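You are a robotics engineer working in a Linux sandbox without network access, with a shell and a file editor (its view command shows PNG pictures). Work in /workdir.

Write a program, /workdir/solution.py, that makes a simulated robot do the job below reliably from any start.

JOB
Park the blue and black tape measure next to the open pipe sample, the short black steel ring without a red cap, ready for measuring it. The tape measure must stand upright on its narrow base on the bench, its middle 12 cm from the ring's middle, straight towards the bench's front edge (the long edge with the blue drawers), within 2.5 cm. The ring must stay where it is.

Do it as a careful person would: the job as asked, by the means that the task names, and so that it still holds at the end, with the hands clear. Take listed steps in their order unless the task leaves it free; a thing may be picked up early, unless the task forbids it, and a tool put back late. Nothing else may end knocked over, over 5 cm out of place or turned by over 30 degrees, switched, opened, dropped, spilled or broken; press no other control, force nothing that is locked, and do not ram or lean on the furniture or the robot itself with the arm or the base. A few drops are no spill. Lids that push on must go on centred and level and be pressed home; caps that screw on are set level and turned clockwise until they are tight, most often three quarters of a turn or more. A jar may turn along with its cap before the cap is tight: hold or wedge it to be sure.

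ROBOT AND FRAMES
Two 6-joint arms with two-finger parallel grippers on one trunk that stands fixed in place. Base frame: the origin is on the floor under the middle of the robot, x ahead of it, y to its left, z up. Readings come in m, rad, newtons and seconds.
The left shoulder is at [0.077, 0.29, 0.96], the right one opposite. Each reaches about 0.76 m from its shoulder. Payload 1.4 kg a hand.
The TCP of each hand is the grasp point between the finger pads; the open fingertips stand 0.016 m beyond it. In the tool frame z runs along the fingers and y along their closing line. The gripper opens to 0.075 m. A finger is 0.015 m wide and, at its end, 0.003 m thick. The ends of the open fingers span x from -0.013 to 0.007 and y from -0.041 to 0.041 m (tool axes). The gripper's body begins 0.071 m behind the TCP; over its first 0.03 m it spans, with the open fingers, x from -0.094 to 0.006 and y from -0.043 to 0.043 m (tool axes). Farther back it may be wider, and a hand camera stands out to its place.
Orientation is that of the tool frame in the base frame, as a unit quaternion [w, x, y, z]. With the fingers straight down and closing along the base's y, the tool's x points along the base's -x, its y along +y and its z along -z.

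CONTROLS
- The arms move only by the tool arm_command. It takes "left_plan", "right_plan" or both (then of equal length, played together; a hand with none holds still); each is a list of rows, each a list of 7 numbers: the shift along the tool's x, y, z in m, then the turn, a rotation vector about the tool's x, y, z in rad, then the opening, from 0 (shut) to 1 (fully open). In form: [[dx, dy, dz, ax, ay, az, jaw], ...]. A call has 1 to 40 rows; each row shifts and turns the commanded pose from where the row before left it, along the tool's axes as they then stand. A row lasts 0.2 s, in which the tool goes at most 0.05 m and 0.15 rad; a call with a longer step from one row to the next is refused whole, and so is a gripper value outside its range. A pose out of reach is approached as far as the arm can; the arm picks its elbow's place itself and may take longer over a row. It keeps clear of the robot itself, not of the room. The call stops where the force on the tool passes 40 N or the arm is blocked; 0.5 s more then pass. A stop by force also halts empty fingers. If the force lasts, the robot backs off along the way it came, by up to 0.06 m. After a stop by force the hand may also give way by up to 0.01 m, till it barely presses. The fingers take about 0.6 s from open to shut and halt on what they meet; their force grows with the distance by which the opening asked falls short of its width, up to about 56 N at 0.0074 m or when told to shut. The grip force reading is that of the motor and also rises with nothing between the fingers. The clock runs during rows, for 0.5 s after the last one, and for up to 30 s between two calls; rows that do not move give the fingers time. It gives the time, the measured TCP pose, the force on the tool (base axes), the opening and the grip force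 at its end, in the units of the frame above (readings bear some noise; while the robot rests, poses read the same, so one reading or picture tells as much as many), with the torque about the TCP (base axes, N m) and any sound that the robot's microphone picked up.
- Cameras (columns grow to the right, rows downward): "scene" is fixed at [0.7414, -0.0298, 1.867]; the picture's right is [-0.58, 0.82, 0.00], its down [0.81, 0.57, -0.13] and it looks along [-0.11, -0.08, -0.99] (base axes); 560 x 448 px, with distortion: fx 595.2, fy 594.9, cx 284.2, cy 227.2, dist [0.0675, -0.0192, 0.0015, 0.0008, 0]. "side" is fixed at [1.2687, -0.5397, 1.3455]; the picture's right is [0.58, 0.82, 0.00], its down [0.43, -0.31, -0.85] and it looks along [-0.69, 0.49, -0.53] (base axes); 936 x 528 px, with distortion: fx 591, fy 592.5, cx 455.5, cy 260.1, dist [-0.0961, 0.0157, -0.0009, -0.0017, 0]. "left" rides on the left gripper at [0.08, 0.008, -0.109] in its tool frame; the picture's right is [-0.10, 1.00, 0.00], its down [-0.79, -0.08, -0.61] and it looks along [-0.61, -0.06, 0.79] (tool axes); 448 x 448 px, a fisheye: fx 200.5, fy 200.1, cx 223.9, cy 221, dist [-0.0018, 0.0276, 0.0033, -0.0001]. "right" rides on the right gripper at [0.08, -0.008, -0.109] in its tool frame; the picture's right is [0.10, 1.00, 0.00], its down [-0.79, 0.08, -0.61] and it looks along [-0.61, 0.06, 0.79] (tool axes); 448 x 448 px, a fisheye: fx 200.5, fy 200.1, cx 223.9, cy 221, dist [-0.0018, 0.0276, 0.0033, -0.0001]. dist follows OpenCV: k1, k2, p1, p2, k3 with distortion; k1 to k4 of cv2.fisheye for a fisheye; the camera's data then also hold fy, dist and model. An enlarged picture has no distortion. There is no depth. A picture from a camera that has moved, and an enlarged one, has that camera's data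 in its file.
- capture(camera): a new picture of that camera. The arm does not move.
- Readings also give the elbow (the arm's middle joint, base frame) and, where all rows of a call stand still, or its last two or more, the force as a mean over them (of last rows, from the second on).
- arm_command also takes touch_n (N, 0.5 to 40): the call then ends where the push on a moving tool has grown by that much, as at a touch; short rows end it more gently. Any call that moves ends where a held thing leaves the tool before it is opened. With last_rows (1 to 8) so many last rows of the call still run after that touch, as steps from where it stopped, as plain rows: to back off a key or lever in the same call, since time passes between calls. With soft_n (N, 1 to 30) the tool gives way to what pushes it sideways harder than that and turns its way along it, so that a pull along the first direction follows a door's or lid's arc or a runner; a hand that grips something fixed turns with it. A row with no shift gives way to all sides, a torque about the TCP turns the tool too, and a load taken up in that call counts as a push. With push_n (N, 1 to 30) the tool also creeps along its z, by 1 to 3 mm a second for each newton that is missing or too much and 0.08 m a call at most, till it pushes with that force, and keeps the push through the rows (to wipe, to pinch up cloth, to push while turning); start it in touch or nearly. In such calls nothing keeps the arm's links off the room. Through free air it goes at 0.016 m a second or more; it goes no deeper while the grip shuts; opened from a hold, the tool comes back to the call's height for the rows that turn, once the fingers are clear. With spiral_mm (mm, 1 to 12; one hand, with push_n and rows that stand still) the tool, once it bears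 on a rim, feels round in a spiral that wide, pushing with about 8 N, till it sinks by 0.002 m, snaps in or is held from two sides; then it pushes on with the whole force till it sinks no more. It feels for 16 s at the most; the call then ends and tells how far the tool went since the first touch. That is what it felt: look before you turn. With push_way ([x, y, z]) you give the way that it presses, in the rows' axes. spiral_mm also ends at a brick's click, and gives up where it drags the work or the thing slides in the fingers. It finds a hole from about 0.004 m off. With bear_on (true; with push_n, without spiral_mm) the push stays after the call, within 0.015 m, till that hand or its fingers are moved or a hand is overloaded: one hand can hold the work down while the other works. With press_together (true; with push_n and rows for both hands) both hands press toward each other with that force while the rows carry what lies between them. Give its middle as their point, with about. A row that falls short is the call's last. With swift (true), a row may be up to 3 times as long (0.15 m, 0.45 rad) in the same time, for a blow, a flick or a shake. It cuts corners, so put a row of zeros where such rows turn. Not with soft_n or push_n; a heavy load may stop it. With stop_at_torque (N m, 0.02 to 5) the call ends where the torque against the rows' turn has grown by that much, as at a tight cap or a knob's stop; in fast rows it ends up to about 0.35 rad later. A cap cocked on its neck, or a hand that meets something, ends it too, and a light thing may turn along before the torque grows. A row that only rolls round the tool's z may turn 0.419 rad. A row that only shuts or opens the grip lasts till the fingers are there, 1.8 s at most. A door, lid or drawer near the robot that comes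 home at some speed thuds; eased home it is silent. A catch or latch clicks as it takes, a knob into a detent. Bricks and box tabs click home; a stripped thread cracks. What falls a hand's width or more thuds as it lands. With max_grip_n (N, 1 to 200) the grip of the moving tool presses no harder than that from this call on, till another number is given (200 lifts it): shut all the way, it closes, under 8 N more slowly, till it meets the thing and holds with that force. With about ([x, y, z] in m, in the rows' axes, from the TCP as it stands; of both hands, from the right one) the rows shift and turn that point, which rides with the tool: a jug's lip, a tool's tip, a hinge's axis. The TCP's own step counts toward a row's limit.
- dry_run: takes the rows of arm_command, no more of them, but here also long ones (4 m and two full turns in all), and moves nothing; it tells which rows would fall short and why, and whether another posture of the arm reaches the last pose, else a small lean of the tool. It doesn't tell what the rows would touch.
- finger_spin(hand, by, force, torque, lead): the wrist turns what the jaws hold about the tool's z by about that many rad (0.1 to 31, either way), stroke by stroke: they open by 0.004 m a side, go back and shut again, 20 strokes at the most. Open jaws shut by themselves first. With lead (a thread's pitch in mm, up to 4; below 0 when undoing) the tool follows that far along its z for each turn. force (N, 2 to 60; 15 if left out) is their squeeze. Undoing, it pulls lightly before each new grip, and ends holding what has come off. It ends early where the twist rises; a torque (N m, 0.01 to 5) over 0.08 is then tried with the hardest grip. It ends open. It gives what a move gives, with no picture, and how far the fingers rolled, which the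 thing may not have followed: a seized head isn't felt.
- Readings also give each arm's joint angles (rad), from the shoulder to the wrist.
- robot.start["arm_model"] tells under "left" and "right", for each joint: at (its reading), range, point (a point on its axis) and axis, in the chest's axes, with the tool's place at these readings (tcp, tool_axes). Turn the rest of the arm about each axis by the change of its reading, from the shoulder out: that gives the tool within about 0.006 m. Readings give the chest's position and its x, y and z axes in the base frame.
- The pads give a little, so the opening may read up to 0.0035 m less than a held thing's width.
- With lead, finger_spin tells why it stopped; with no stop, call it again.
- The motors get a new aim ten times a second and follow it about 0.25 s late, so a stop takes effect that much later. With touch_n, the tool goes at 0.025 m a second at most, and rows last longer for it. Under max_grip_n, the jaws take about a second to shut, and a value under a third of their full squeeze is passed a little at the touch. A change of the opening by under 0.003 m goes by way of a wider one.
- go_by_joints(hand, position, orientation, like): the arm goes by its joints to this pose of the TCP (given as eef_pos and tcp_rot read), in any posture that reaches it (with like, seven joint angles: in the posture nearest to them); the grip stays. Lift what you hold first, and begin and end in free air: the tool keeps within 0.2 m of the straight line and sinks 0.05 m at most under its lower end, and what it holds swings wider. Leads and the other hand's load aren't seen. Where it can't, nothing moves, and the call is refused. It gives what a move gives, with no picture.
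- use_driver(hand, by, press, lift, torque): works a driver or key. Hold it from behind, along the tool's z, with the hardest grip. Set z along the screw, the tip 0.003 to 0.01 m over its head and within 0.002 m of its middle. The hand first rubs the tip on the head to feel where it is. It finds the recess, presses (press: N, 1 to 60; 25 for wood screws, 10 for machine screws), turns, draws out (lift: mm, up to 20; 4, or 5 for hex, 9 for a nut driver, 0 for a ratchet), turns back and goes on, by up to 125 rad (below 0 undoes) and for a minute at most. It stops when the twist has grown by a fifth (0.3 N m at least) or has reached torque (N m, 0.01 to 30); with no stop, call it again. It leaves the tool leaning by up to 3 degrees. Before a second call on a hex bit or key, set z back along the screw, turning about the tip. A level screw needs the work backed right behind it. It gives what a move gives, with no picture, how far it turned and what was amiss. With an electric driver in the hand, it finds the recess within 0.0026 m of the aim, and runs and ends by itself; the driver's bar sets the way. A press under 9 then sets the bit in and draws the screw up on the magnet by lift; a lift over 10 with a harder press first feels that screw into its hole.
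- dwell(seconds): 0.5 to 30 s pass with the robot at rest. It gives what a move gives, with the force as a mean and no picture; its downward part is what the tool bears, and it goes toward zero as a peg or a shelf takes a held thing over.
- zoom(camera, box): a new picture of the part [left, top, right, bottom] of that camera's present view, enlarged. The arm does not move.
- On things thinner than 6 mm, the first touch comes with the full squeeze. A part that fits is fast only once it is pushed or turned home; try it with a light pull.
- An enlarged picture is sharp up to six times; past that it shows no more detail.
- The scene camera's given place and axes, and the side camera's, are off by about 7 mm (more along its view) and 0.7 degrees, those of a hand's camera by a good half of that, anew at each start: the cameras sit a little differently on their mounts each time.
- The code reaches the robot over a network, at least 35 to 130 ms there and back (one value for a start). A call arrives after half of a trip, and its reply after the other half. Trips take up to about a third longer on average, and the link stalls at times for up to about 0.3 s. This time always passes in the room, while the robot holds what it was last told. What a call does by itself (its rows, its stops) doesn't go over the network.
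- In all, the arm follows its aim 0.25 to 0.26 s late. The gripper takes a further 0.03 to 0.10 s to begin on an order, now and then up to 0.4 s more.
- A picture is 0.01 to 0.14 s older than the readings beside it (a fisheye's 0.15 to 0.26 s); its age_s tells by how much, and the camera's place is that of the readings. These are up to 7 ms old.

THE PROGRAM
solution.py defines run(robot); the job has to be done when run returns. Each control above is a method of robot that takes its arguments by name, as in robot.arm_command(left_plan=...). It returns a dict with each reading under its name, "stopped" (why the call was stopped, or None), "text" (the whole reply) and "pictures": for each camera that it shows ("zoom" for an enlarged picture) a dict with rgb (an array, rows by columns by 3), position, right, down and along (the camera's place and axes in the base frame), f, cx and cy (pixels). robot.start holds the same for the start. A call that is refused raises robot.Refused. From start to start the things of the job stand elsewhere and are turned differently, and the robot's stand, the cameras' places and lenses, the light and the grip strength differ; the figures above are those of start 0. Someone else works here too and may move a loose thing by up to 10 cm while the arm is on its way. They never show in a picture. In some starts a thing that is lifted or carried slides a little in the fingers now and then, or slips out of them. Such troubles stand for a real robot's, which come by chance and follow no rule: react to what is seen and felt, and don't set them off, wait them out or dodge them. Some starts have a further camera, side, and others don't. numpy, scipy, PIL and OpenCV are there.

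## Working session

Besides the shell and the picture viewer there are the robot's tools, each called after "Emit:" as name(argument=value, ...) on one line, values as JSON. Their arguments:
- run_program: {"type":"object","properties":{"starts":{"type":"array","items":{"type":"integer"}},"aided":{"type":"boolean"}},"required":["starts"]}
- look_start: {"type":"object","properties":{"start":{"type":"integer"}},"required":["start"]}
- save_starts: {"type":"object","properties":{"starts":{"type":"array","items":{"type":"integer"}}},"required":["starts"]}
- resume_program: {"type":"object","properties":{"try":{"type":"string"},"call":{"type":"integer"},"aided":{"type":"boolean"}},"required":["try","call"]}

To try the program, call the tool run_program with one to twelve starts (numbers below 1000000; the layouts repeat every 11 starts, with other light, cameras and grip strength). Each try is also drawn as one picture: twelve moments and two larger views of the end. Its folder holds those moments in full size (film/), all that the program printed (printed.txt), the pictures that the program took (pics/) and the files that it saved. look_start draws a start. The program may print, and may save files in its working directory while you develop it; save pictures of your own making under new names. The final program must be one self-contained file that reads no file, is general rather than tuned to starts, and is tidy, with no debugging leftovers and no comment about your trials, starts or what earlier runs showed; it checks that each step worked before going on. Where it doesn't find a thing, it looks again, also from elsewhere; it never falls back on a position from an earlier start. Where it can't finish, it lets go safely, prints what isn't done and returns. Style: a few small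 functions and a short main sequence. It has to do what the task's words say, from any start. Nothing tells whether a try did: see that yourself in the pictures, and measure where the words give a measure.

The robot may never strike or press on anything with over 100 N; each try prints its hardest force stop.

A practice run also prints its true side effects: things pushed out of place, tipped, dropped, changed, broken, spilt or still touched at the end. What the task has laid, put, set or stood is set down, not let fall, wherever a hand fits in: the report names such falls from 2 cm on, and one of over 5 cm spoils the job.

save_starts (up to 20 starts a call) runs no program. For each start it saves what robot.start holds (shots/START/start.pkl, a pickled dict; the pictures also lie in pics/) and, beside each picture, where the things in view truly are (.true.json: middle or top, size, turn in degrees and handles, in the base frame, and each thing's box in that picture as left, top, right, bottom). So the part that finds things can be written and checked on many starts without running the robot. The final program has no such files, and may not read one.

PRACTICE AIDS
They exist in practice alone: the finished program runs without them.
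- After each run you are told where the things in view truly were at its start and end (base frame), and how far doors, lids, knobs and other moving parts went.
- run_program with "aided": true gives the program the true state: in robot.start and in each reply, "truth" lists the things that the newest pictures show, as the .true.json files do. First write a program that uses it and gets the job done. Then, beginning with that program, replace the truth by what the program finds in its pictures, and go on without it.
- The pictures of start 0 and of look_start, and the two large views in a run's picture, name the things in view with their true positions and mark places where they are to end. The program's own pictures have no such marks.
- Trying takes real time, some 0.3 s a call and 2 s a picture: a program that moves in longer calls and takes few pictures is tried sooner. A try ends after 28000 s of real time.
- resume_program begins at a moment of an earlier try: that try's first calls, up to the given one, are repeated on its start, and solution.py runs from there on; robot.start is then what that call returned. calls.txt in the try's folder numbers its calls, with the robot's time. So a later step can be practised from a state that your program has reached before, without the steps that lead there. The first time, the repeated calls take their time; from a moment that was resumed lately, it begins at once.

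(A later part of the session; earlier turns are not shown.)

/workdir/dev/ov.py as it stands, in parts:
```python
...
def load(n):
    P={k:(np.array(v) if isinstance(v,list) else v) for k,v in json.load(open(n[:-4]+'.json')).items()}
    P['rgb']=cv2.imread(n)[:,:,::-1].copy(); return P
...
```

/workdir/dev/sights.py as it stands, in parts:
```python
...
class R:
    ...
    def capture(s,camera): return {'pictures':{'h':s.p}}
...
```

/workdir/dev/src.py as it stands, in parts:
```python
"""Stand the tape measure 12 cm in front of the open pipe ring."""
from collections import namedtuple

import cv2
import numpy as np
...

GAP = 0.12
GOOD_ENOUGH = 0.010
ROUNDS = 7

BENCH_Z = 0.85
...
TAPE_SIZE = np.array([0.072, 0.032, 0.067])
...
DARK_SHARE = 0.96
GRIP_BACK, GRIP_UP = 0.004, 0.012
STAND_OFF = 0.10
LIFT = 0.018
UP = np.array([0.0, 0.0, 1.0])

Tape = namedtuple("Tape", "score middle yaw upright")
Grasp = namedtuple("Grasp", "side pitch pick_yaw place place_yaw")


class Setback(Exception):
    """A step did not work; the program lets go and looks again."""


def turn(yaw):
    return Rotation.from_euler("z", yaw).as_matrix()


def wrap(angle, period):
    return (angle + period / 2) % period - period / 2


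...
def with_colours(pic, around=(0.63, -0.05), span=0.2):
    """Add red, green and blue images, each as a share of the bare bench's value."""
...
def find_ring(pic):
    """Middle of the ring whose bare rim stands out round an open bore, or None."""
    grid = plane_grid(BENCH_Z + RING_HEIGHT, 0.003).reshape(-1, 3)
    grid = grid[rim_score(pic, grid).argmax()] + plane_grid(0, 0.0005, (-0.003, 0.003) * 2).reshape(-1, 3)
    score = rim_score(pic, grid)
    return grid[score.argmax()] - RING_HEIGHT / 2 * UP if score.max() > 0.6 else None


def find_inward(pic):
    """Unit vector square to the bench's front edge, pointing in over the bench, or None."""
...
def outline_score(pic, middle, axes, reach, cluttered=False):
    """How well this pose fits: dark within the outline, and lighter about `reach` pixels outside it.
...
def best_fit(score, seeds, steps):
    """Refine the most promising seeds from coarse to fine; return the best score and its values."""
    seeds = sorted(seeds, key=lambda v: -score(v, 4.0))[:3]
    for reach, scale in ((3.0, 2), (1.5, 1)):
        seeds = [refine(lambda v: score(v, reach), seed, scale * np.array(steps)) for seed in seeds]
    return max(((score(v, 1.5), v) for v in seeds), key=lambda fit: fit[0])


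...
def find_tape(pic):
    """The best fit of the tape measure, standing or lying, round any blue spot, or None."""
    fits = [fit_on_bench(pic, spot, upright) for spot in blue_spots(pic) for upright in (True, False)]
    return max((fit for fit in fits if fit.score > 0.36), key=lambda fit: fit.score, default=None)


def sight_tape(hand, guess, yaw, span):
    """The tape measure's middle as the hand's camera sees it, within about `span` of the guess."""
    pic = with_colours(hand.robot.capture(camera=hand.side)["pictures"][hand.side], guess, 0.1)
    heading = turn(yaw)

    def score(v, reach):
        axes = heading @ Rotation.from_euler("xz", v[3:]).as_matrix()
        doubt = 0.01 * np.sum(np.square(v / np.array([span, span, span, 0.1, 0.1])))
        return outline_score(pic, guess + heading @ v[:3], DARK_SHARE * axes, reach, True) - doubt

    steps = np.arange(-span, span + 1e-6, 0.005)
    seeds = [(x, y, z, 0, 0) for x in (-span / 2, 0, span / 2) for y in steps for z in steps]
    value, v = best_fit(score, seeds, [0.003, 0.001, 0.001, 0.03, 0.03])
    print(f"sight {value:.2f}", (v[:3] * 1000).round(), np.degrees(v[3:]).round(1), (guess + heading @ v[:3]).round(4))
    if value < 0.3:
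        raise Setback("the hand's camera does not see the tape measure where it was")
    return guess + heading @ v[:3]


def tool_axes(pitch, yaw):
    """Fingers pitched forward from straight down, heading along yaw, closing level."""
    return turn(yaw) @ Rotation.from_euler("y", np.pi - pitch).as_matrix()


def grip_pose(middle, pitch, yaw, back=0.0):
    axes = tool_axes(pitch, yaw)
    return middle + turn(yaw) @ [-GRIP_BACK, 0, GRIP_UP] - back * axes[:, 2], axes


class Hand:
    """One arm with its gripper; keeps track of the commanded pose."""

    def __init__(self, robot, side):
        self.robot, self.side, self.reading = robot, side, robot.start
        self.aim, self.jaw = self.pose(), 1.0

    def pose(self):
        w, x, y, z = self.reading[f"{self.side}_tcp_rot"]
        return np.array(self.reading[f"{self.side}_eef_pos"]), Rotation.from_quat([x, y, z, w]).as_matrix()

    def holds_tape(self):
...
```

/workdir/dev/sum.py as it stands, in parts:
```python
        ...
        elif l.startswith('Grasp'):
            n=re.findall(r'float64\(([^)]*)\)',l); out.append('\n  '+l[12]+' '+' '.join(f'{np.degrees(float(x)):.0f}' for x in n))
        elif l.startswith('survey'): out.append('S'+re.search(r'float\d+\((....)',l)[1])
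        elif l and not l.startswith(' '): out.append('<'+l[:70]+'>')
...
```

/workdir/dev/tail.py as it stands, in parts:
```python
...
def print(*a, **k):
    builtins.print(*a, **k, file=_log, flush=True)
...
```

```bash
cd /workdir; cat > dev/reach.py <<'EOF'
import pickle, numpy as np, sys
sys.path.insert(0,'dev')
from src import *
st=pickle.load(open('shots/0/start.pkl','rb'))
def ik(side,position,axes):
    model = st["arm_model"][side]
    joints = [i for i, (low, high) in enumerate(model["range"]) if high > low]
    at, points, axis, limits = (np.array(model[key])[joints] for key in ("at", "point", "axis", "range"))
    def miss(q):
        place = np.array(model["tcp"]); frame = np.array(model["tool_axes"]).T
        for point, rot in zip(points[::-1], Rotation.from_rotvec(axis * (q - at)[:, None]).as_matrix()[::-1]):
            place, frame = point + rot @ (place - point), rot @ frame
        return np.r_[place + st["chest position"] - position, 0.1 * (frame - axes).ravel()]
    fit = least_squares(miss, [0.4, 0.8, 1.2, 0.4, 1.6, 0.2], bounds=limits.T, max_nfev=60)
    return fit.x, np.linalg.norm(fit.fun)
if __name__=='__main__':
    print(st['arm_model']['right'])
    for g in [(0.694,-0.043),(0.675,-0.079),(0.65,-0.102)]:
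        print(g)
        for p in (45,50,55,60,65):
            print('  ',p,[ '%.2f/%.2f'%tuple(ik('right',*grip_pose(np.array([*g,0.8835+dz]),np.radians(p),yaw))[0][2] for dz in (0,0.03)) for yaw in (0,0.2,0.35,0.5)])
EOF
python dev/reach.py
```

```text
{'at': [0.73042, 0.21991, 0.0, 1.45787, 1.45822, 1.57551, 0.72867], 'range': [[-2.58309, 3.01942], [-1.53589, 2.05949], [0.0, 0.0], [0.03491, 3.05433], [-1.53589, 1.53589], [0.03491, 3.10669], [-2.05949, 2.05949]], 'point': [[0.06, -0.3, -0.0409], [0.0749, -0.2866, 0.0], [0.0749, -0.2866, 0.0], [0.1178, -0.2482, 0.2576], [0.304, -0.0814, 0.2911], [0.3338, -0.0548, 0.2173], [0.3046, -0.0812, 0.1818]], 'axis': [[0.0, 0.0, 1.0], [-0.6671, 0.745, 0.0], [0.0, 0.0, 0.0], [-0.6671, 0.745, 0.0], [-0.6671, 0.745, 0.0], [-0.7449, -0.6671, -0.0054], [0.0072, 0.0001, -1.0]], 'slides': [False, False, False, False, False, False, False], 'tcp': [0.2615, -0.0812, 0.0505], 'tool_axes': [[-1.0, -0.0016, -0.0072], [-0.0016, 1.0, 0.0001], [0.0072, 0.0001, -1.0]]}
(0.694, -0.043)
   45 ['0.24/0.24', '0.24/0.24', '0.24/0.24', '0.24/0.24']
   50 ['0.24/0.24', '0.24/0.24', '0.24/0.24', '0.24/0.24']
   55 ['0.45/0.24', '0.68/0.52', '0.73/0.59', '0.71/0.57']
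   60 ['0.79/0.68', '0.92/0.84', '0.96/0.88', '0.94/0.86']
   65 ['0.98/0.91', '1.09/1.03', '1.12/1.06', '1.10/1.05']
(0.675, -0.079)
   45 ['0.24/0.24', '0.52/0.24', '0.56/0.24', '0.52/0.24']
   50 ['0.75/0.60', '0.86/0.74', '0.88/0.77', '0.86/0.74']
   55 ['0.98/0.89', '1.07/0.99', '1.08/1.01', '1.06/0.98']
   60 ['1.14/1.08', '1.22/1.16', '1.24/1.18', '1.22/1.16']
   65 ['1.27/1.22', '1.35/1.30', '1.36/1.31', '1.34/1.30']
(0.65, -0.102)
   45 ['0.91/0.79', '0.99/0.88', '1.00/0.89', '0.97/0.86']
   50 ['1.11/1.02', '1.17/1.09', '1.18/1.11', '1.16/1.08']
   55 ['1.27/1.20', '1.33/1.26', '1.34/1.27', '1.32/1.25']
   60 ['1.39/1.34', '1.45/1.40', '1.46/1.41', '1.44/1.39']
   65 ['1.50/1.46', '1.56/1.51', '1.57/1.52', '1.55/1.50']
```

```bash
cd /workdir; cp dev/src.py dev/src_v1.py; python - <<'EOF'
s = open('dev/src.py').read()
head = s[:s.index('def sight_tape')]
head = head.replace('''GAP = 0.12
GOOD_ENOUGH = 0.010
ROUNDS = 7
''', '''GAP = 0.12
GOOD_ENOUGH, TOLERATED = 0.012, 0.02
ROUNDS = 7
''').replace('''LIFT = 0.018
''', '''LIFT = 0.022
PITCHES = np.radians([45, 50, 54, 58, 30])
EASY_BEND, LEAST_BEND = 0.85, 0.65
''').replace('"side pitch pick_yaw place place_yaw"', '"bend hand pitch pick_yaw place place_yaw"')
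body = '''def sight_tape(hand, guess, yaw, span):
    """The tape measure's middle as the hand's camera sees it, within about `span` of the guess."""
    pic = with_colours(take_picture(hand.robot, hand.side), guess, 0.1)
    heading = turn(yaw)

    def score(v, reach):
        axes = heading @ Rotation.from_euler("xz", v[3:]).as_matrix()
        doubt = 0.01 * np.sum(np.square(v / np.array([span, span, span, 0.1, 0.1])))
        return outline_score(pic, guess + heading @ v[:3], DARK_SHARE * axes, reach, True) - doubt

    steps = np.arange(-span, span + 1e-6, 0.005)
    seeds = [(x, y, z, 0, 0) for x in (-span / 2, 0, span / 2) for y in steps for z in steps]
    value, v = best_fit(score, seeds, [0.003, 0.001, 0.001, 0.03, 0.03])
    print(f"sight {value:.2f}", (v[:3] * 1000).round(), np.degrees(v[3:]).round(1), (guess + heading @ v[:3]).round(4))  # DEBUG
    if value < 0.3 or abs(v[:3]).max() > span + 0.01:
        raise Setback("the hand's camera does not see the tape measure where it was")
    return guess + heading @ v[:3]


def take_picture(robot, camera):
    return robot.capture(camera=camera)["pictures"][camera]


def tool_axes(pitch, yaw):
    """Fingers pitched forward from straight down, heading along yaw, closing level."""
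    return turn(yaw) @ Rotation.from_euler("y", np.pi - pitch).as_matrix()


def grip_pose(middle, pitch, yaw, back=0.0):
    axes = tool_axes(pitch, yaw)
    return middle + turn(yaw) @ [-GRIP_BACK, 0, GRIP_UP] - back * axes[:, 2], axes


def eased_rows(start, end, step):
    """Shifts and turns along the tool's axes from one pose to another, starting and ending gently."""
    shift = start[1].T @ (end[0] - start[0])
    spin = Rotation.from_matrix(start[1].T @ end[1]).as_rotvec()
    count = int(np.clip(np.ceil(max(np.linalg.norm(shift) / step, np.linalg.norm(spin) / 0.09)), 1, 38))
    done = np.r_[(1 - np.cos(np.linspace(0, np.pi, count + 1))) / 2, 1, 1]
    return [np.r_[Rotation.from_rotvec(-a * spin).apply(shift), spin] * (b - a) for a, b in zip(done, done[1:])]


class Hand:
    """One arm with its gripper. The soft joints trail the command, so both poses are kept."""

    def __init__(self, robot, side):
        self.robot, self.side, self.reading = robot, side, robot.start
        self.outward = 1 if side == "left" else -1
        self.aim, self.jaw = self.pose(), 1.0

    def pose(self):
        w, x, y, z = self.reading[f"{self.side}_tcp_rot"]
        return np.array(self.reading[f"{self.side}_eef_pos"]), Rotation.from_quat([x, y, z, w]).as_matrix()

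    def holds_tape(self):
        return abs(self.reading[f"{self.side}_grip_width"] - TAPE_SIZE[1]) < 0.008

    def move(self, position, axes, step=0.03):
        """Command this pose."""
        lead = self.aim[0] - self.pose()[0]
        rows = [[*row.tolist(), self.jaw] for row in eased_rows(self.aim, (position, axes), step)]
        self.reading = self.robot.arm_command(**{f"{self.side}_plan": rows})
        self.aim = position, axes
        if self.reading["stopped"] or "out of reach" in self.reading["text"]:
            self.aim = self.pose()[0] + lead, self.pose()[1]
            raise Setback(f"the {self.side} arm stopped short: {self.reading['stopped'] or 'out of reach'}")

    def steer(self, position, axes, step):
        """Command what the readings lack of this pose, which makes up for sag and friction."""
        now, now_axes = self.pose()
        self.move(self.aim[0] + position - now, axes @ now_axes.T @ self.aim[1], step)

    def set_jaw(self, jaw):
        self.jaw = jaw
        self.move(*self.aim)

    def withdraw(self):
        """Open, back away from the bench and wait beside the trunk, out of the cameras' way."""
        if self.jaw < 1:
            self.set_jaw(1.0)
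        position, axes = self.pose()
        if position[2] < BENCH_Z + 0.1:
            self.move(self.aim[0] - STAND_OFF * axes[:, 2], self.aim[1], 0.02)
        home = np.array([0.26, 0.33 * self.outward, BENCH_Z + 0.18])
        if np.linalg.norm(position - home) > 0.02:
            self.move(home, tool_axes(0, 0))
            self.aim = self.pose()

    def bend(self, position, axes):
        """How far the elbow is still bent at this pose; below zero where it is well out of reach."""
        model = self.robot.start["arm_model"][self.side]
        joints = [i for i, (low, high) in enumerate(model["range"]) if high > low]
        at, points, axis, limits = (np.array(model[key])[joints] for key in ("at", "point", "axis", "range"))

        def miss(q):
            place = np.array(model["tcp"])
            frame = np.array(model["tool_axes"]).T
            for point, rot in zip(points[::-1], Rotation.from_rotvec(axis * (q - at)[:, None]).as_matrix()[::-1]):
                place, frame = point + rot @ (place - point), rot @ frame
            return np.r_[place + self.robot.start["chest position"] - position, 0.1 * (frame - axes).ravel()]

        fit = least_squares(miss, [0.4, 0.8, 1.2, 0.4, 1.6, 0.2], bounds=(limits + [0.1, -0.1]).T, max_nfev=30)
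        return min(fit.x[2], EASY_BEND) - 100 * max(np.linalg.norm(fit.fun) - 0.001, 0)


def views(robot, hands):
    """Pictures of the bench: from the fixed cameras first, then from each hand held up over it."""
    for camera in ("scene", "scene", "side"):
        if camera in robot.start["pictures"]:
            yield take_picture(robot, camera)
    for hand in hands:
        hand.move(np.array([0.44, 0.08 * hand.outward, BENCH_Z + 0.22]), tool_axes(0.1, 0))
        pic = take_picture(robot, hand.side)
        hand.withdraw()
        yield pic


def survey(robot, hands):
    """The standing tape measure, its goal and the inward direction; tape measure and ring come from one view."""
    inward = None
    for pic in map(with_colours, views(robot, hands)):
        tape, ring = find_tape(pic), find_ring(pic)
        inward = find_inward(pic) if inward is None else inward
        if tape is not None and ring is not None and inward is not None:
            print("survey", tape, ring, inward)  # DEBUG
            return tape, np.r_[(ring - GAP * inward)[:2], tape.middle[2]], inward
    raise Setback("the tape measure, the ring or the bench's edge is not in sight")


def best_grasp(hands, start, start_yaw, place, square):
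    """The arm, tilt and headings that leave the elbow most bent at both ends of this move."""
    options = []
    for pitch in PITCHES:
        for hand in sorted(hands, key=lambda hand: -hand.outward * (start[1] + place[1])):
            inwards = -0.3 * hand.outward
            along = inwards + wrap(start_yaw - inwards, np.pi)
            ends = [max(((hand.bend(*grip_pose(middle + LIFT * UP, pitch, yaw)), yaw) for yaw in yaws), key=first)
                    for middle, yaws in ((start, (along, along + np.clip(inwards - along, -0.15, 0.15))),
                                         (place, (square, square + inwards)))]
            options.append(Grasp(min(map(first, ends)), hand, pitch, ends[0][1], place, ends[1][1]))
    return max(options, key=first)


def choose_grasp(hands, tape, goal, inward):
    """Straight to the goal if one arm reaches both ends, else to a spot where the other arm can take over."""
    square = np.arctan2(inward[1], inward[0])
    direct = best_grasp(hands, tape.middle, tape.yaw, goal, square)
    if direct.bend > LEAST_BEND:
        return direct
    between = np.array([min(goal[0], 0.58), 0.0, goal[2]])
    legs = best_grasp(hands, tape.middle, tape.yaw, between, square), best_grasp(hands, between, square, goal, square)
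    return legs[0] if min(map(first, legs)) > direct.bend + 0.1 else direct


def pick_up(tape, grasp):
    """Close in under the hand's camera and grip; return the tape measure's middle in the arm's readings."""
    hand, tilt = grasp.hand, (grasp.pitch, grasp.pick_yaw)
    yaw = grasp.pick_yaw + wrap(tape.yaw - grasp.pick_yaw, np.pi)
    hand.move(*grip_pose(tape.middle, *tilt, STAND_OFF))
    middle = sight_tape(hand, tape.middle, yaw, 0.045)
    for back in (0.05, 0.0):
        hand.steer(*grip_pose(middle, *tilt, back), 0.012)
        middle = sight_tape(hand, middle, yaw, 0.02)
    print("grip miss", ((hand.pose()[0] - grip_pose(middle, *tilt)[0]) * 1000).round())  # DEBUG
    if np.linalg.norm(grip_pose(middle, *tilt)[0] - hand.pose()[0]) > 0.01:
        hand.steer(*grip_pose(middle, *tilt), 0.006)
    hand.set_jaw(0.0)
    if not hand.holds_tape():
        raise Setback("the fingers missed the tape measure")
    return middle


def carry_to(hand, position, axes):
    """Take the load to this pose, and raise it further while it hangs too low."""
    for _ in range(3):
        hand.steer(position, axes, 0.007)
        if not hand.holds_tape():
            raise Setback("the tape measure slipped out")
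        if position[2] - hand.pose()[0][2] < 0.008:
            return


def set_down(hand, position, axes):
    """Lower the load onto the bench, then hand its weight over."""
    hand.steer(position, axes, 0.005)
    hand.move(position, axes, 0.005)


def carry(grasp, start, shift, inward):
    """Lift clear of the bench, keep in front of the ring, and set down `shift` away."""
    hand = grasp.hand
    position, axes = hand.pose()
    swing = turn(grasp.place_yaw - grasp.pick_yaw)
    end = start + shift + swing @ (position - start)
    try:
        carry_to(hand, position + LIFT * UP, axes)
        if shift @ inward < -0.02:
            carry_to(hand, position + LIFT * UP + (shift @ inward) * inward, axes)
        carry_to(hand, end + LIFT * UP, swing @ axes)
    except Setback:
        if hand.holds_tape():
            now, now_axes = hand.pose()
            set_down(hand, np.r_[now[:2], position[2]], now_axes)
        raise
    set_down(hand, end, swing @ axes)


def run(robot):
    hands = [Hand(robot, side) for side in ("left", "right")]
    for rounds_left in range(ROUNDS, -1, -1):
        try:
            for hand in hands:
                hand.withdraw()
            tape, goal, inward = survey(robot, hands)
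            error = np.linalg.norm(goal - tape.middle)
            if not tape.upright:
                raise Setback("the tape measure lies on its side, too wide for the fingers")
            if error < (GOOD_ENOUGH if rounds_left > 2 else TOLERATED):
                print(f"Done: the tape measure stands {1000 * error:.0f} mm from its place in front of the ring.")
                return
            if rounds_left:
                grasp = choose_grasp(hands, tape, goal, inward)
                print("Grasp", grasp.hand.side[0], f"{grasp.bend:.2f}", np.degrees([grasp.pitch, grasp.pick_yaw, grasp.place_yaw]).round(), grasp.place)  # DEBUG
                carry(grasp, pick_up(tape, grasp), grasp.place - tape.middle, inward)
        except (Setback, robot.Refused) as setback:
            print(f"Setback: {setback}")
    print("Not done: the tape measure does not stand 12 cm in front of the ring.")
'''
head = head.replace('from collections import namedtuple\n', 'from collections import namedtuple\nfrom operator import itemgetter\n').replace('''

class Setback''', '''first = itemgetter(0)


class Setback''')
open('dev/src.py','w').write(head + body)
EOF
python - <<'EOF'
import re
s=open('/workdir/dev/sum.py').read()
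s=s.replace("""            n=re.findall(r'float64\\(([^)]*)\\)',l); out.append('\\n  '+l[12]+' '+' '.join(f'{np.degrees(float(x)):.0f}' for x in n))""","""            out.append('\\n  '+re.sub(r' +',' ',l[6:l.index(']')+1]))""")
open('/workdir/dev/sum.py','w').write(s)
EOF
grep -n Grasp -A1 dev/sum.py
cat > dev/plan.py <<'EOF'
import pickle, numpy as np, sys, json, time
sys.path.insert(0,'dev')
from src import *
RING={0:(.814,-.043),1:(.718,-.098),2:(.770,-.102),3:(.699,-.117),4:(.747,-.103),5:(.737,-.073),6:(.740,-.106),7:(.748,-.122),8:(.728,-.117),9:(.683,-.067),10:(.795,-.079)}
class R: pass
for n in range(11):
    r=R(); r.start=pickle.load(open(f'shots/{n}/start.pkl','rb'))
    import glob
    T=json.load(open(glob.glob(f'shots/{n}/pics/*scene.true.json')[0]))
    T=T if isinstance(T,list) else T.get('things',T)
    t=[x for x in T if x['name']=='tape measure'][0]
    hands=[Hand(r,s) for s in ('left','right')]
    tape=Tape(1,np.array(t['centre']),0.0,True); goal=np.array([RING[n][0]-.12,RING[n][1],.883])
    t0=time.time()
    for k in range(3):
        g=choose_grasp(hands,tape,goal,np.array([1.,0,0]))
        print(n,tape.middle,g.hand.side,round(g.bend,2),np.degrees([g.pitch,g.pick_yaw,g.place_yaw]).round(),g.place,round(time.time()-t0,1))
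        if np.allclose(g.place,goal): break
        tape=Tape(1,g.place,g.place_yaw,True)
EOF
python dev/plan.py
```

```text
23:        elif l.startswith('Grasp'):
24-            out.append('\n  '+re.sub(r' +',' ',l[6:l.index(']')+1]))
0 [0.66  0.054 0.883] left 0.85 [54.  0.  0.] [0.58  0.    0.883] 0.7
0 [0.58  0.    0.883] right 0.81 [58. -0. 17.] [ 0.694 -0.043  0.883] 0.9
1 [ 0.563 -0.005  0.883] right 0.85 [45. -0.  0.] [ 0.598 -0.098  0.883] 0.2
2 [0.608 0.002 0.883] right 0.85 [50. -0.  0.] [ 0.65  -0.102  0.883] 0.2
3 [ 0.572 -0.003  0.883] right 0.85 [45. -0.  0.] [ 0.579 -0.117  0.883] 0.2
4 [0.613 0.021 0.883] right 0.85 [54. -0.  0.] [ 0.627 -0.103  0.883] 0.2
5 [0.613 0.061 0.883] right 0.85 [58.  9.  0.] [ 0.617 -0.073  0.883] 0.2
6 [ 0.604 -0.004  0.883] right 0.85 [45.  9.  0.] [ 0.62  -0.106  0.883] 0.2
7 [ 0.621 -0.008  0.883] right 0.85 [50.  9.  0.] [ 0.628 -0.122  0.883] 0.2
8 [0.568 0.019 0.883] right 0.85 [45. -0.  0.] [ 0.608 -0.117  0.883] 0.2
9 [0.565 0.055 0.883] right 0.85 [50. -0.  0.] [ 0.563 -0.067  0.883] 0.2
10 [0.651 0.054 0.883] left 0.85 [50. -9.  0.] [0.58  0.    0.883] 0.6
10 [0.58  0.    0.883] right 0.85 [54. -0.  0.] [ 0.675 -0.079  0.883] 0.8
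```

```bash
cd /workdir; sed -i 's/EASY_BEND, LEAST_BEND = 0.85, 0.65/EASY_BEND, LEAST_BEND = 0.78, 0.68/' dev/src.py; python dev/plan.py; cat dev/src.py dev/tail.py > solution.py; python -c "import solution"
```

```text
0 [0.66  0.054 0.883] left 0.78 [50. -9.  0.] [0.58  0.    0.883] 0.7
0 [0.58  0.    0.883] right 0.78 [58. -0. 17.] [ 0.694 -0.043  0.883] 0.9
1 [ 0.563 -0.005  0.883] right 0.78 [45. -0.  0.] [ 0.598 -0.098  0.883] 0.2
2 [0.608 0.002 0.883] right 0.78 [50. -0.  0.] [ 0.65  -0.102  0.883] 0.2
3 [ 0.572 -0.003  0.883] right 0.78 [45. -0.  0.] [ 0.579 -0.117  0.883] 0.2
4 [0.613 0.021 0.883] right 0.78 [50.  9.  0.] [ 0.627 -0.103  0.883] 0.2
5 [0.613 0.061 0.883] right 0.78 [58.  9.  0.] [ 0.617 -0.073  0.883] 0.2
6 [ 0.604 -0.004  0.883] right 0.78 [45.  9.  0.] [ 0.62  -0.106  0.883] 0.2
7 [ 0.621 -0.008  0.883] right 0.78 [50. -0.  0.] [ 0.628 -0.122  0.883] 0.2
8 [0.568 0.019 0.883] right 0.78 [45. -0.  0.] [ 0.608 -0.117  0.883] 0.2
9 [0.565 0.055 0.883] right 0.78 [45.  9.  0.] [ 0.563 -0.067  0.883] 0.2
10 [0.651 0.054 0.883] left 0.78 [50.  0.  0.] [0.58  0.    0.883] 0.6
10 [0.58  0.    0.883] right 0.78 [50. -0. 17.] [ 0.675 -0.079  0.883] 0.8
```

Emit:
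run_program(starts=[11,21,22,17,18,19], aided=true)

```text
start 11: the program ran to its end; ended at 76 s after 53 calls; force stops 0; side effects: none; picture: runs/009_start11/film.png
truly, at the start (base frame, m): tape measure middle [0.66, 0.054, 0.883], turned 0.0 degrees; checking bench top top [0.815, -0.07, 0.85], turned -90.0 degrees; gauge anvil middle [0.67, -0.35, 0.93], slid to -0.0 (shut 0.0, open 0.062)
truly, at the end (base frame, m): tape measure middle [0.693, -0.04, 0.883], turned 1.0 degrees; checking bench top top [0.815, -0.07, 0.85], turned -90.0 degrees; gauge anvil middle [0.67, -0.35, 0.93], slid to -0.0 (shut 0.0, open 0.062)
truly, parts that move: gauge anvil slides from 0 (shut) to 62 (open) mm: -0 at the start, -0 to -0 on the way, -0 at the end

start 21: the program ran to its end; ended at 77 s after 53 calls; force stops 0; side effects: none; picture: runs/009_start21/film.png
truly, at the start (base frame, m): tape measure middle [0.651, 0.054, 0.883], turned 0.0 degrees; checking bench top top [0.815, -0.07, 0.85], turned -90.0 degrees; gauge anvil middle [0.67, -0.35, 0.93], slid to -0.0 (shut 0.0, open 0.062)
truly, at the end (base frame, m): tape measure middle [0.678, -0.075, 0.883], turned 17.0 degrees; checking bench top top [0.815, -0.07, 0.85], turned -90.0 degrees; gauge anvil middle [0.67, -0.35, 0.93], slid to -0.0 (shut 0.0, open 0.062)
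truly, parts that move: gauge anvil slides from 0 (shut) to 62 (open) mm: -0 at the start, -0 to -0 on the way, -0 at the end; left bench drawer slides from 0 (shut) to 340 (open) mm: 0 at the start, 0 to 0 on the way, 0 at the end; gauge power key slides from 0 (shut) to 4 (open) mm: -0 at the start, -0 to -0 on the way, -0 at the end

start 22: the program ran to its end; ended at 79 s after 54 calls; force stops 0; side effects: none; picture: runs/009_start22/film.png
truly, at the start (base frame, m): tape measure middle [0.66, 0.054, 0.883], turned 0.0 degrees; checking bench top top [0.815, -0.07, 0.85], turned -90.0 degrees; gauge anvil middle [0.67, -0.35, 0.93], slid to -0.0 (shut 0.0, open 0.062)
truly, at the end (base frame, m): tape measure middle [0.694, -0.043, 0.883], turned 18.0 degrees; checking bench top top [0.815, -0.07, 0.85], turned -90.0 degrees; gauge anvil middle [0.67, -0.35, 0.93], slid to -0.0 (shut 0.0, open 0.062)
truly, parts that move: gauge anvil slides from 0 (shut) to 62 (open) mm: -0 at the start, -0 to -0 on the way, -0 at the end; left bench drawer slides from 0 (shut) to 340 (open) mm: 0 at the start, 0 to 0 on the way, 0 at the end; gauge power key slides from 0 (shut) to 4 (open) mm: -0 at the start, -0 to -0 on the way, -0 at the end

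start 17: the program ran to its end; ended at 39 s after 27 calls; force stops 0; side effects: none; picture: runs/009_start17/film.png
truly, at the start (base frame, m): tape measure middle [0.604, -0.004, 0.883], turned 0.0 degrees; checking bench top top [0.765, -0.12, 0.85], turned -90.0 degrees; gauge anvil middle [0.62, -0.4, 0.93], slid to -0.0 (shut 0.0, open 0.062)
truly, at the end (base frame, m): tape measure middle [0.614, -0.106, 0.883], turned 1.0 degrees; checking bench top top [0.765, -0.12, 0.85], turned -90.0 degrees; gauge anvil middle [0.62, -0.4, 0.93], slid to -0.0 (shut 0.0, open 0.062); left bench drawer middle [0.501, -0.445, 0.679], slid to 0.0 (shut 0.0, open 0.34)
truly, parts that move: gauge anvil slides from 0 (shut) to 62 (open) mm: -0 at the start, -0 to -0 on the way, -0 at the end; left bench drawer slides from 0 (shut) to 340 (open) mm: 0 at the start, 0 to 0 on the way, 0 at the end

start 18: the program ran to its end; ended at 41 s after 28 calls; force stops 0; side effects: none; picture: runs/009_start18/film.png
truly, at the start (base frame, m): tape measure middle [0.621, -0.008, 0.883], turned 0.0 degrees; checking bench top top [0.765, -0.12, 0.85], turned -90.0 degrees; gauge anvil middle [0.62, -0.4, 0.93], slid to -0.0 (shut 0.0, open 0.062)
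truly, at the end (base frame, m): tape measure middle [0.623, -0.125, 0.883], turned 1.0 degrees; checking bench top top [0.765, -0.12, 0.85], turned -90.0 degrees; gauge anvil middle [0.62, -0.4, 0.93], slid to -0.0 (shut 0.0, open 0.062); left bench drawer middle [0.501, -0.445, 0.679], slid to 0.0 (shut 0.0, open 0.34)
truly, parts that move: gauge anvil slides from 0 (shut) to 62 (open) mm: -0 at the start, -0 to -0 on the way, -0 at the end; left bench drawer slides from 0 (shut) to 340 (open) mm: 0 at the start, 0 to 0 on the way, 0 at the end; gauge power key slides from 0 (shut) to 4 (open) mm: -0 at the start, -0 to -0 on the way, -0 at the end

start 19: the program ran to its end; ended at 41 s after 27 calls; force stops 0; side effects: none; picture: runs/009_start19/film.png
truly, at the start (base frame, m): tape measure middle [0.568, 0.019, 0.883], turned 0.0 degrees; checking bench top top [0.715, -0.12, 0.85], turned -90.0 degrees; gauge anvil middle [0.57, -0.4, 0.93], slid to -0.0 (shut 0.0, open 0.062); pipe sample ring middle [0.728, -0.117, 0.88], turned -90.0 degrees
truly, at the end (base frame, m): tape measure middle [0.609, -0.114, 0.883], turned 1.0 degrees; checking bench top top [0.715, -0.12, 0.85], turned -90.0 degrees; gauge anvil middle [0.57, -0.4, 0.93], slid to -0.0 (shut 0.0, open 0.062); left bench drawer middle [0.451, -0.445, 0.679], slid to 0.0 (shut 0.0, open 0.34)
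truly, parts that move: gauge anvil slides from 0 (shut) to 62 (open) mm: -0 at the start, -0 to -0 on the way, -0 at the end; left bench drawer slides from 0 (shut) to 340 (open) mm: 0 at the start, 0 to 0 on the way, 0 at the end; gauge power key slides from 0 (shut) to 4 (open) mm: -0 at the start, -0 to -0 on the way, -0 at the end
```

```bash
cd /workdir; python dev/sum.py runs/009_*; cut -c1-200 runs/009_start22/log.txt | sed -n 20,110p
```

```text
== runs/009_start11
  S0.66 
  l 0.78 [50. -8. 0.] s0.53[ 3 0 -5] s0.51[ 2 5 -3] s0.50[ 3 7 -2] <grip miss [ 3. -2.  3.]> h0/d12/t0 h0/d14/t3 h10/d14/t2 h11/d15/t1 h21/d14/t1 h33/d13/t2 h6/d12/t0 h0/d12/t0 S0.56 
  r 0.78 [58. 6. 0.] s0.52[-5 2 8] s0.54[0 2 4] s0.53[-4 2 5] <grip miss [5. 1. 1.]> h0/d17/t1 h0/d18/t3 h0/d19/t4 h10/d19/t3 h34/d21/t1 h0/d19/t1 h0/d18/t1 S0.61 <Done: the tape measure stands 2 mm from its place in front of the ring>
   ring [ 0.814 -0.043] final err [-1.  3.]
== runs/009_start17
  S0.63 
  r 0.78 [50. -1. -0.] s0.54[-4 0 -8] s0.56[-3 -1 -6] s0.61[ 0 -2 -6] <grip miss [-1.  2. -0.]> h0/d6/t0 h0/d7/t3 h9/d8/t2 h13/d7/t1 h19/d6/t1 h10/d5/t1 h0/d5/t1 S0.50 <Done: the tape measure stands 7 mm from its place in front of the ring>
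   ring [ 0.74  -0.106] final err [-6.  0.]
== runs/009_start18
  S0.60 
  r 0.78 [54. 1. 0.] s0.55[-2 -9 -9] s0.59[ 0 -8 -9] s0.61[ 3 -6 -7] <grip miss [-6. -4. -8.]> h0/d6/t2 h0/d7/t2 h1/d7/t3 h9/d8/t2 h28/d5/t2 h15/d4/t3 h0/d5/t1 S0.54 <Done: the tape measure stands 6 mm from its place in front of the ring>
   ring [ 0.748 -0.122] final err [-5. -3.]
== runs/009_start19
  S0.63 
  r 0.78 [45. 0. 0.] s0.48[-4 15 12] s0.50[-4 10 10] s0.53[-4 7 9] <grip miss [3. 3. 2.]> h0/d23/t5 h1/d23/t7 h11/d25/t5 h14/d25/t5 h13/d28/t4 h0/d28/t4 h0/d27/t4 S0.57 <Done: the tape measure stands 2 mm from its place in front of the ring>
   ring [ 0.728 -0.117] final err [1. 3.]
== runs/009_start21
  S0.58 
  l 0.78 [45. -8. 0.] s0.39[ 0 -2 5] s0.46[ 0 -4 6] s0.44[ 1 -2 4] <grip miss [-2. -5.  3.]> h0/d18/t0 h0/d19/t3 h16/d20/t1 h8/d20/t1 h16/d20/t0 h36/d21/t2 h0/d21/t1 h0/d21/t0 S0.59 
  r 0.78 [54. 4. 18.] s0.49[-8 3 -1] s0.51[-6 2 -1] s0.45[-4 2 -1] <grip miss [-2. -1. -0.]> h0/d10/t1 h0/d12/t3 h1/d12/t4 h15/d12/t2 h35/d11/t1 h3/d12/t1 h0/d12/t1 S0.59 <Done: the tape measure stands 5 mm from its place in front of the ring>
   ring [ 0.795 -0.079] final err [3. 4.]
== runs/009_start22
  S0.62 
  l 0.78 [54. -8. 0.] s0.43[ 12 -9 -12] s0.40[ 17 -3 -14] s0.43[ 1 2 -2] <grip miss [18. -7. -9.]> h0/d-6/t1 h0/d-5/t2 h9/d-4/t3 h18/d-5/t1 h25/d1/t2 h26/d-1/t3 h0/d-1/t2 h0/d-1/t3 S0.58 
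  r 0.69 [58. 4. 17.] s0.55[-2 5 9] s0.54[3 5 6] s0.53[0 5 6] <grip miss [ 2. -2.  2.]> h0/d20/t1 h0/d21/t4 h5/d21/t3 h9/d22/t3 h30/d26/t4 h0/d26/t2 h0/d25/t2 S0.58 <Done: the tape measure stands 0 mm from its place in front of the ring>
   ring [ 0.814 -0.043] final err [0. 0.]
grip miss [18. -7. -9.]
   #10 t19.0 l n6 [0.6557, 0.0577, 0.8768] pitch 52.6 yaw -8.2 roll 0.6 w 0.0748 F [8.0, -3.3, -0.5]  
   #11 t20.6 l n3 [0.6566, 0.058, 0.8774] pitch 52.7 yaw -8.2 roll 0.3 w 0.032 F [4.1, -2.0, -0.8]  
      T tape [0.66, 0.054, 0.883] -3.0 tilt 1 foot 0.85  ring [0.814, -0.043, 0.88]
   #13 t22.4 l n6 [0.65, 0.0609, 0.8798] pitch 50.4 yaw -8.3 roll 1.0 w 0.032 F [-0.8, 0.7, -3.8]  
      T tape [0.654, 0.057, 0.885] -3.0 tilt 2 foot 0.85  ring [0.814, -0.043, 0.88]
   #15 t24.0 l n5 [0.6501, 0.0601, 0.8898] pitch 50.2 yaw -8.3 roll 1.1 w 0.032 F [-1.7, 0.7, -4.9]  
      T tape [0.654, 0.057, 0.894] -3.0 tilt 3 foot 0.859  ring [0.814, -0.043, 0.88]
   #17 t25.5 l n4 [0.6562, 0.0577, 0.897] pitch 52.1 yaw -8.3 roll 0.5 w 0.032 F [1.4, -0.8, -4.3]  
      T tape [0.659, 0.054, 0.902] -3.0 tilt 1 foot 0.868  ring [0.814, -0.043, 0.88]
   #19 t29.4 l n16 [0.5673, 0.0599, 0.911] pitch 54.0 yaw -8.2 roll 0.3 w 0.0316 F [3.2, -2.0, -5.9]  
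      T tape [0.572, 0.059, 0.91] -6.0 tilt 2 foot 0.875  ring [0.814, -0.043, 0.88]
   #21 t31.8 l n9 [0.563, 0.0141, 0.9113] pitch 54.4 yaw -0.7 roll 0.5 w 0.0316 F [-3.8, 3.7, -3.5]  
      T tape [0.568, 0.014, 0.912] 2.0 tilt 3 foot 0.876  ring [0.814, -0.043, 0.88]
   #23 t34.3 l n9 [0.5653, 0.0136, 0.8845] pitch 53.2 yaw 0.1 roll 0.2 w 0.0316 F [0.0, 0.3, -0.9]  
      T tape [0.569, 0.012, 0.885] 2.0 tilt 2 foot 0.85  ring [0.814, -0.043, 0.88]
   #25 t36.1 l n6 [0.5654, 0.0137, 0.884] pitch 53.6 yaw -0.3 roll -0.1 w 0.0316 F [3.3, -2.4, 0.6]  
      T tape [0.569, 0.011, 0.885] 2.0 tilt 3 foot 0.85  ring [0.814, -0.043, 0.88]
   #27 t37.8 l n3 [0.5654, 0.0137, 0.8838] pitch 53.5 yaw -0.3 roll -0.1 w 0.0748 F [3.2, -2.3, 1.1]  
   #28 t39.7 l n7 [0.4845, 0.0161, 0.9383] pitch 52.8 yaw -0.6 roll -0.1 w 0.0748 F [4.9, -3.4, -0.7]  
   #29 t43.5 l n16 [0.2574, 0.3312, 1.0314] pitch 0.6 yaw 0.2 roll -0.2 w 0.0748 F [-2.2, -0.9, -1.3]  
   #30 capture {'camera': 'scene'}
      T tape [0.57, 0.011, 0.883] 3.0 tilt 1 foot 0.85
survey Tape(score=np.float32(0.5859524), middle=array([0.5826, 0.0003, 0.8835]), yaw=np.float64(0.07322600941601712), upright=True) [ 0.827 -0.054  0.88 ] [1. 0. 0.]
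Grasp r 0.69 [58.  4. 17.] [ 0.707  -0.054   0.8835]
   #31 t49.9 r n16 [0.4916, -0.0042, 0.9548] pitch 58.0 yaw 4.4 roll 0.6 w 0.0749 F [-2.4, -2.8, 0.0]  
   #32 capture {'camera': 'right'}
      T tape [0.57, 0.011, 0.883] 3.0 tilt 1 foot 0.85  ring [0.814, -0.043, 0.88]
sight 0.55 [-14.  17.   9.] [ 4.3 -1.1] [0.5678 0.0163 0.8925]
   #33 t52.3 r n6 [0.5192, 0.0143, 0.9327] pitch 58.1 yaw 4.3 roll 0.1 w 0.0749 F [-3.8, -3.3, 0.1]  
   #34 capture {'camera': 'right'}
      T tape [0.57, 0.011, 0.883] 3.0 tilt 1 foot 0.85  ring [0.814, -0.043, 0.88]
sight 0.54 [ 5. -1. -4.] [4.  0.2] [0.5728 0.0159 0.8889]
   #35 t54.6 r n7 [0.5678, 0.0133, 0.9034] pitch 58.1 yaw 3.7 roll -0.1 w 0.0749 F [-3.9, -3.8, -0.4]  
   #36 capture {'camera': 'right'}
      T tape [0.57, 0.011, 0.883] 3.0 tilt 1 foot 0.85  ring [0.814, -0.043, 0.88]
sight 0.53 [-3.  0.  0.] [ 2.5 -0.9] [0.5695 0.0158 0.889 ]
grip miss [ 2. -2.  2.]
   #37 t56.5 r n3 [0.5689, 0.0149, 0.9042] pitch 58.3 yaw 3.9 roll 0.1 w 0.0318 F [-3.5, -2.3, 0.4]  
      T tape [0.571, 0.011, 0.884] 5.0 tilt 1 foot 0.85  ring [0.814, -0.043, 0.88]
   #39 t58.4 r n6 [0.5645, 0.0113, 0.9066] pitch 56.0 yaw 4.0 roll -1.5 w 0.0318 F [-4.7, -2.6, -2.7]  
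      T tape [0.565, 0.007, 0.886] 5.0 tilt 4 foot 0.85  ring [0.814, -0.043, 0.88]
   #41 t60.0 r n5 [0.5662, 0.0139, 0.9124] pitch 56.5 yaw 4.2 roll -1.2 w 0.0318 F [-2.4, -1.6, -3.7]  
      T tape [0.567, 0.009, 0.891] 5.0 tilt 3 foot 0.855  ring [0.814, -0.043, 0.88]
   #43 t61.7 r n5 [0.5686, 0.0154, 0.9164] pitch 57.0 yaw 4.0 roll -0.6 w 0.0318 F [0.8, 0.0, -3.9]  
      T tape [0.569, 0.011, 0.894] 5.0 tilt 3 foot 0.859  ring [0.814, -0.043, 0.88]
   #45 t66.7 r n22 [0.694, -0.0366, 0.9418] pitch 59.9 yaw 15.8 roll 2.6 w 0.0318 F [-9.9, -3.1, -4.6]  
      T tape [0.695, -0.038, 0.916] 17.0 tilt 4 foot 0.88  ring [0.814, -0.043, 0.88]
   #47 t69.3 r n10 [0.693, -0.0401, 0.91] pitch 58.2 yaw 17.5 roll 0.4 w 0.0318 F [-4.2, -1.0, -0.5]  
      T tape [0.693, -0.042, 0.884] 19.0 tilt 2 foot 0.85  ring [0.814, -0.043, 0.88]
   #49 t71.3 r n7 [0.6919, -0.0373, 0.9097] pitch 58.3 yaw 17.2 roll 0.6 w 0.0318 F [8.1, 2.9, 1.4]  
      T tape [0.694, -0.043, 0.885] 18.0 tilt 2 foot 0.85  ring [0.814, -0.043, 0.88]
   #51 t72.8 r n3 [0.6912, -0.0374, 0.9086] pitch 58.1 yaw 17.0 roll 0.4 w 0.0751 F [-6.3, -2.0, -1.6]  
   #52 t75.0 r n8 [0.6111, -0.062, 0.954] pitch 57.2 yaw 17.1 roll 0.4 w 0.0751 F [6.4, 2.6, -0.2]  
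   #53 t78.9 r n17 [0.2613, -0.3258, 1.0332] pitch 0.9 yaw 0.0 roll 0.8 w 0.0751 F [2.8, 1.2, 1.0]  
   #54 capture {'camera': 'scene'}
      T tape [0.694, -0.043, 0.883] 18.0 tilt 1 foot 0.85
survey Tape(score=np.float32(0.5815648), middle=array([ 0.7066, -0.054 ,  0.8835]), yaw=np.float64(0.32106443199978885), upright=True) [ 0.827 -0.054  0.88 ] [1. 0. 0.]
Done: the tape measure stands 0 mm from its place in front of the ring.
```

```bash
cd /workdir; cat dev/sights.py; ls runs/009_start22/pics | head -20; cut -c1-200 runs/009_start22/log.txt | sed -n 1,20p
```

```text
import sys,re,glob,numpy as np,pickle
sys.path.insert(0,'dev'); import src as S; from ov import load,draw; from mont import mont
def collect(dirs):
    out=[]
    for d in dirs:
        L=open(d+'/log.txt').read().split('\n'); pics=sorted(f for f in glob.glob(d+'/pics/*.png') if '/000_' not in f)
        k=-1; rnd=0
        for i,l in enumerate(L):
            if i and (' capture ' in l or ('T tape' in l and ' capture ' not in L[i-1])): k+=1
            if l.startswith('survey'):
                guess=np.array(re.search(r'middle=array\(\[([^\]]*)',l)[1].split(','),float); yaw=S.wrap(float(re.search(r'yaw=np.float64\(([^)]*)',l)[1]),np.pi); n=0; rnd+=1
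            m=re.search(r'T tape \[([^\]]*)\]',l)
            if m: c=np.array(m[1].split(','),float)
            if l.startswith('sight'):
                if n==0: out.append(dict(name=d[5:]+f'.{rnd}',guess=guess,yaw=yaw,true=c,pics=[]))
                if n<3: out[-1]['pics'].append(pics[k])
                n+=1
    return out
class R:
    def __init__(s,p): s.p=p; s.robot=s; s.side='h'
    def capture(s,camera): return {'pictures':{'h':s.p}}
if __name__=='__main__':
    import cv2
    D=collect(sys.argv[2:]); E=[]; ims=[]
    for e in D:
        g=e['guess']; line=f"{e['name']:16s}"; errs=[]
        for n,f in enumerate(e['pics']):
            P=load(f); rec=[]
            S.print=lambda *a: rec.append(a)
            try: g=S.sight_tape(R(P),g,e['yaw'],0.045 if n==0 else 0.02)
            except S.Setback: line+=' FAIL'
            errs.append((g-e['true'])*1000); line+=f" {rec[0][0][6:]} {str(errs[-1].round().astype(int)):14s}"
            if any(x in e['name'] for x in sys.argv[1].split(',')): ims.append(draw(P,g,S.DARK_SHARE*S.turn(e['yaw'])@S.Rotation.from_euler('xz',np.radians(rec[0][2])).as_matrix(),half=65,k=2,txt=e['name']+' '+rec[0][0][6:]))
        print(line)
        if len(errs)==3: E.append(errs)
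    E=np.array(E); print('mean',E.mean(0).round(1).tolist(),'sd',E.std(0).round(1).tolist(),'sd vs last',(E-E[:,2:]).std(0).round(1)[:2].tolist())
    if ims: cv2.imwrite('dev/m1.png',mont(ims,6))
000_left.json
000_left.png
000_right.json
000_right.png
000_scene.json
000_scene.png
000_side.json
000_side.png
003_scene.json
003_scene.png
006_left.json
006_left.png
008_left.json
008_left.png
011_left.json
011_left.png
014_left.json
014_left.png
017_left.json
017_left.png
      T tape [0.66, 0.054, 0.883] 0.0 tilt 1 foot 0.85
   #1 t2.4 l n9 [0.2614, 0.3279, 1.0273] pitch 0.5 yaw -0.1 roll 0.3 w 0.0748 F [1.8, -2.1, 0.6]  
   #2 t4.8 r n9 [0.2621, -0.3333, 1.0273] pitch 0.5 yaw 0.0 roll -0.5 w 0.0749 F [2.4, 0.9, 0.5]  
   #3 capture {'camera': 'scene'}
      T tape [0.66, 0.054, 0.883] 0.0 tilt 1 foot 0.85
survey Tape(score=np.float32(0.62107694), middle=array([0.6727, 0.0427, 0.8835]), yaw=np.float64(0.01219029740952585), upright=True) [ 0.827 -0.054  0.88 ] [1. 0. 0.]
Grasp l 0.78 [54. -8.  0.] [0.58   0.     0.8835]
   #4 t11.5 l n17 [0.5872, 0.0599, 0.9637] pitch 54.6 yaw -7.6 roll -0.6 w 0.0748 F [-2.7, 0.5, 0.7]  
   #5 capture {'camera': 'left'}
      T tape [0.66, 0.054, 0.883] 0.0 tilt 1 foot 0.85  ring [0.814, -0.043, 0.88]
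sight 0.43 [ -1.   3. -13.] [ 3.  -0.6] [0.6719 0.0454 0.8708]
   #6 t14.4 l n8 [0.627, 0.0472, 0.9118] pitch 53.7 yaw -7.9 roll 0.3 w 0.0748 F [-4.0, 0.5, 0.8]  
   #7 capture {'camera': 'left'}
      T tape [0.66, 0.054, 0.883] 0.0 tilt 1 foot 0.85  ring [0.814, -0.043, 0.88]
sight 0.40 [ 5.  5. -1.] [3.1 3.4] [0.6767 0.0509 0.8693]
   #8 t16.8 l n7 [0.6757, 0.0492, 0.8847] pitch 54.7 yaw -7.8 roll -0.4 w 0.0748 F [-5.0, 1.7, 0.0]  
   #9 capture {'camera': 'left'}
      T tape [0.66, 0.054, 0.883] 0.0 tilt 1 foot 0.85  ring [0.814, -0.043, 0.88]
sight 0.43 [-15.   5.  12.] [ 0.1 -0.9] [0.6614 0.0556 0.8813]
grip miss [18. -7. -9.]
```

```bash
cd /workdir; python dev/sights.py start22.1,start21.1,start11.1,start19.1 runs/009_*
```

```text
009_start11.1    0.53 [ 2  0 -4]     0.51 [ 4  5 -4]     0.50 [ 3  7 -2]    
009_start11.2    0.52 [-5  2  8]     0.54 [0 2 4]        0.53 [-4  2  5]    
009_start17.1    0.54 [-4  0 -7]     0.55 [-3 -3 -6]     0.61 [ 0 -2 -6]    
009_start18.1    0.55 [-2 -9 -9]     0.59 [ 0 -8 -9]     0.61 [ 3 -6 -7]    
009_start19.1    0.48 [-4 14 12]     0.50 [-4  9 10]     0.53 [-4  7  9]    
009_start21.1    0.39 [ 0 -1  5]     0.46 [ 0 -4  6]     0.44 [ 1 -2  4]    
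009_start21.2    0.49 [-7  3 -1]     0.51 [-5  2 -1]     0.45 [-4  2 -1]    
009_start22.1    0.43 [ 12  -9 -12]  0.40 [ 17  -3 -14]  0.43 [ 1  2 -2]    
009_start22.2    0.54 [-2  6 10]     0.53 [2 6 6]        0.52 [0 5 6]       
mean [[-1.2, 0.9, 0.1], [1.3, 0.8, -0.9], [-0.4, 1.5, 0.7]] sd [[5.3, 6.7, 8.5], [6.1, 5.3, 7.4], [2.7, 4.2, 5.4]] sd vs last [[4.4, 5.0, 4.1], [5.3, 2.0, 3.8]]
```

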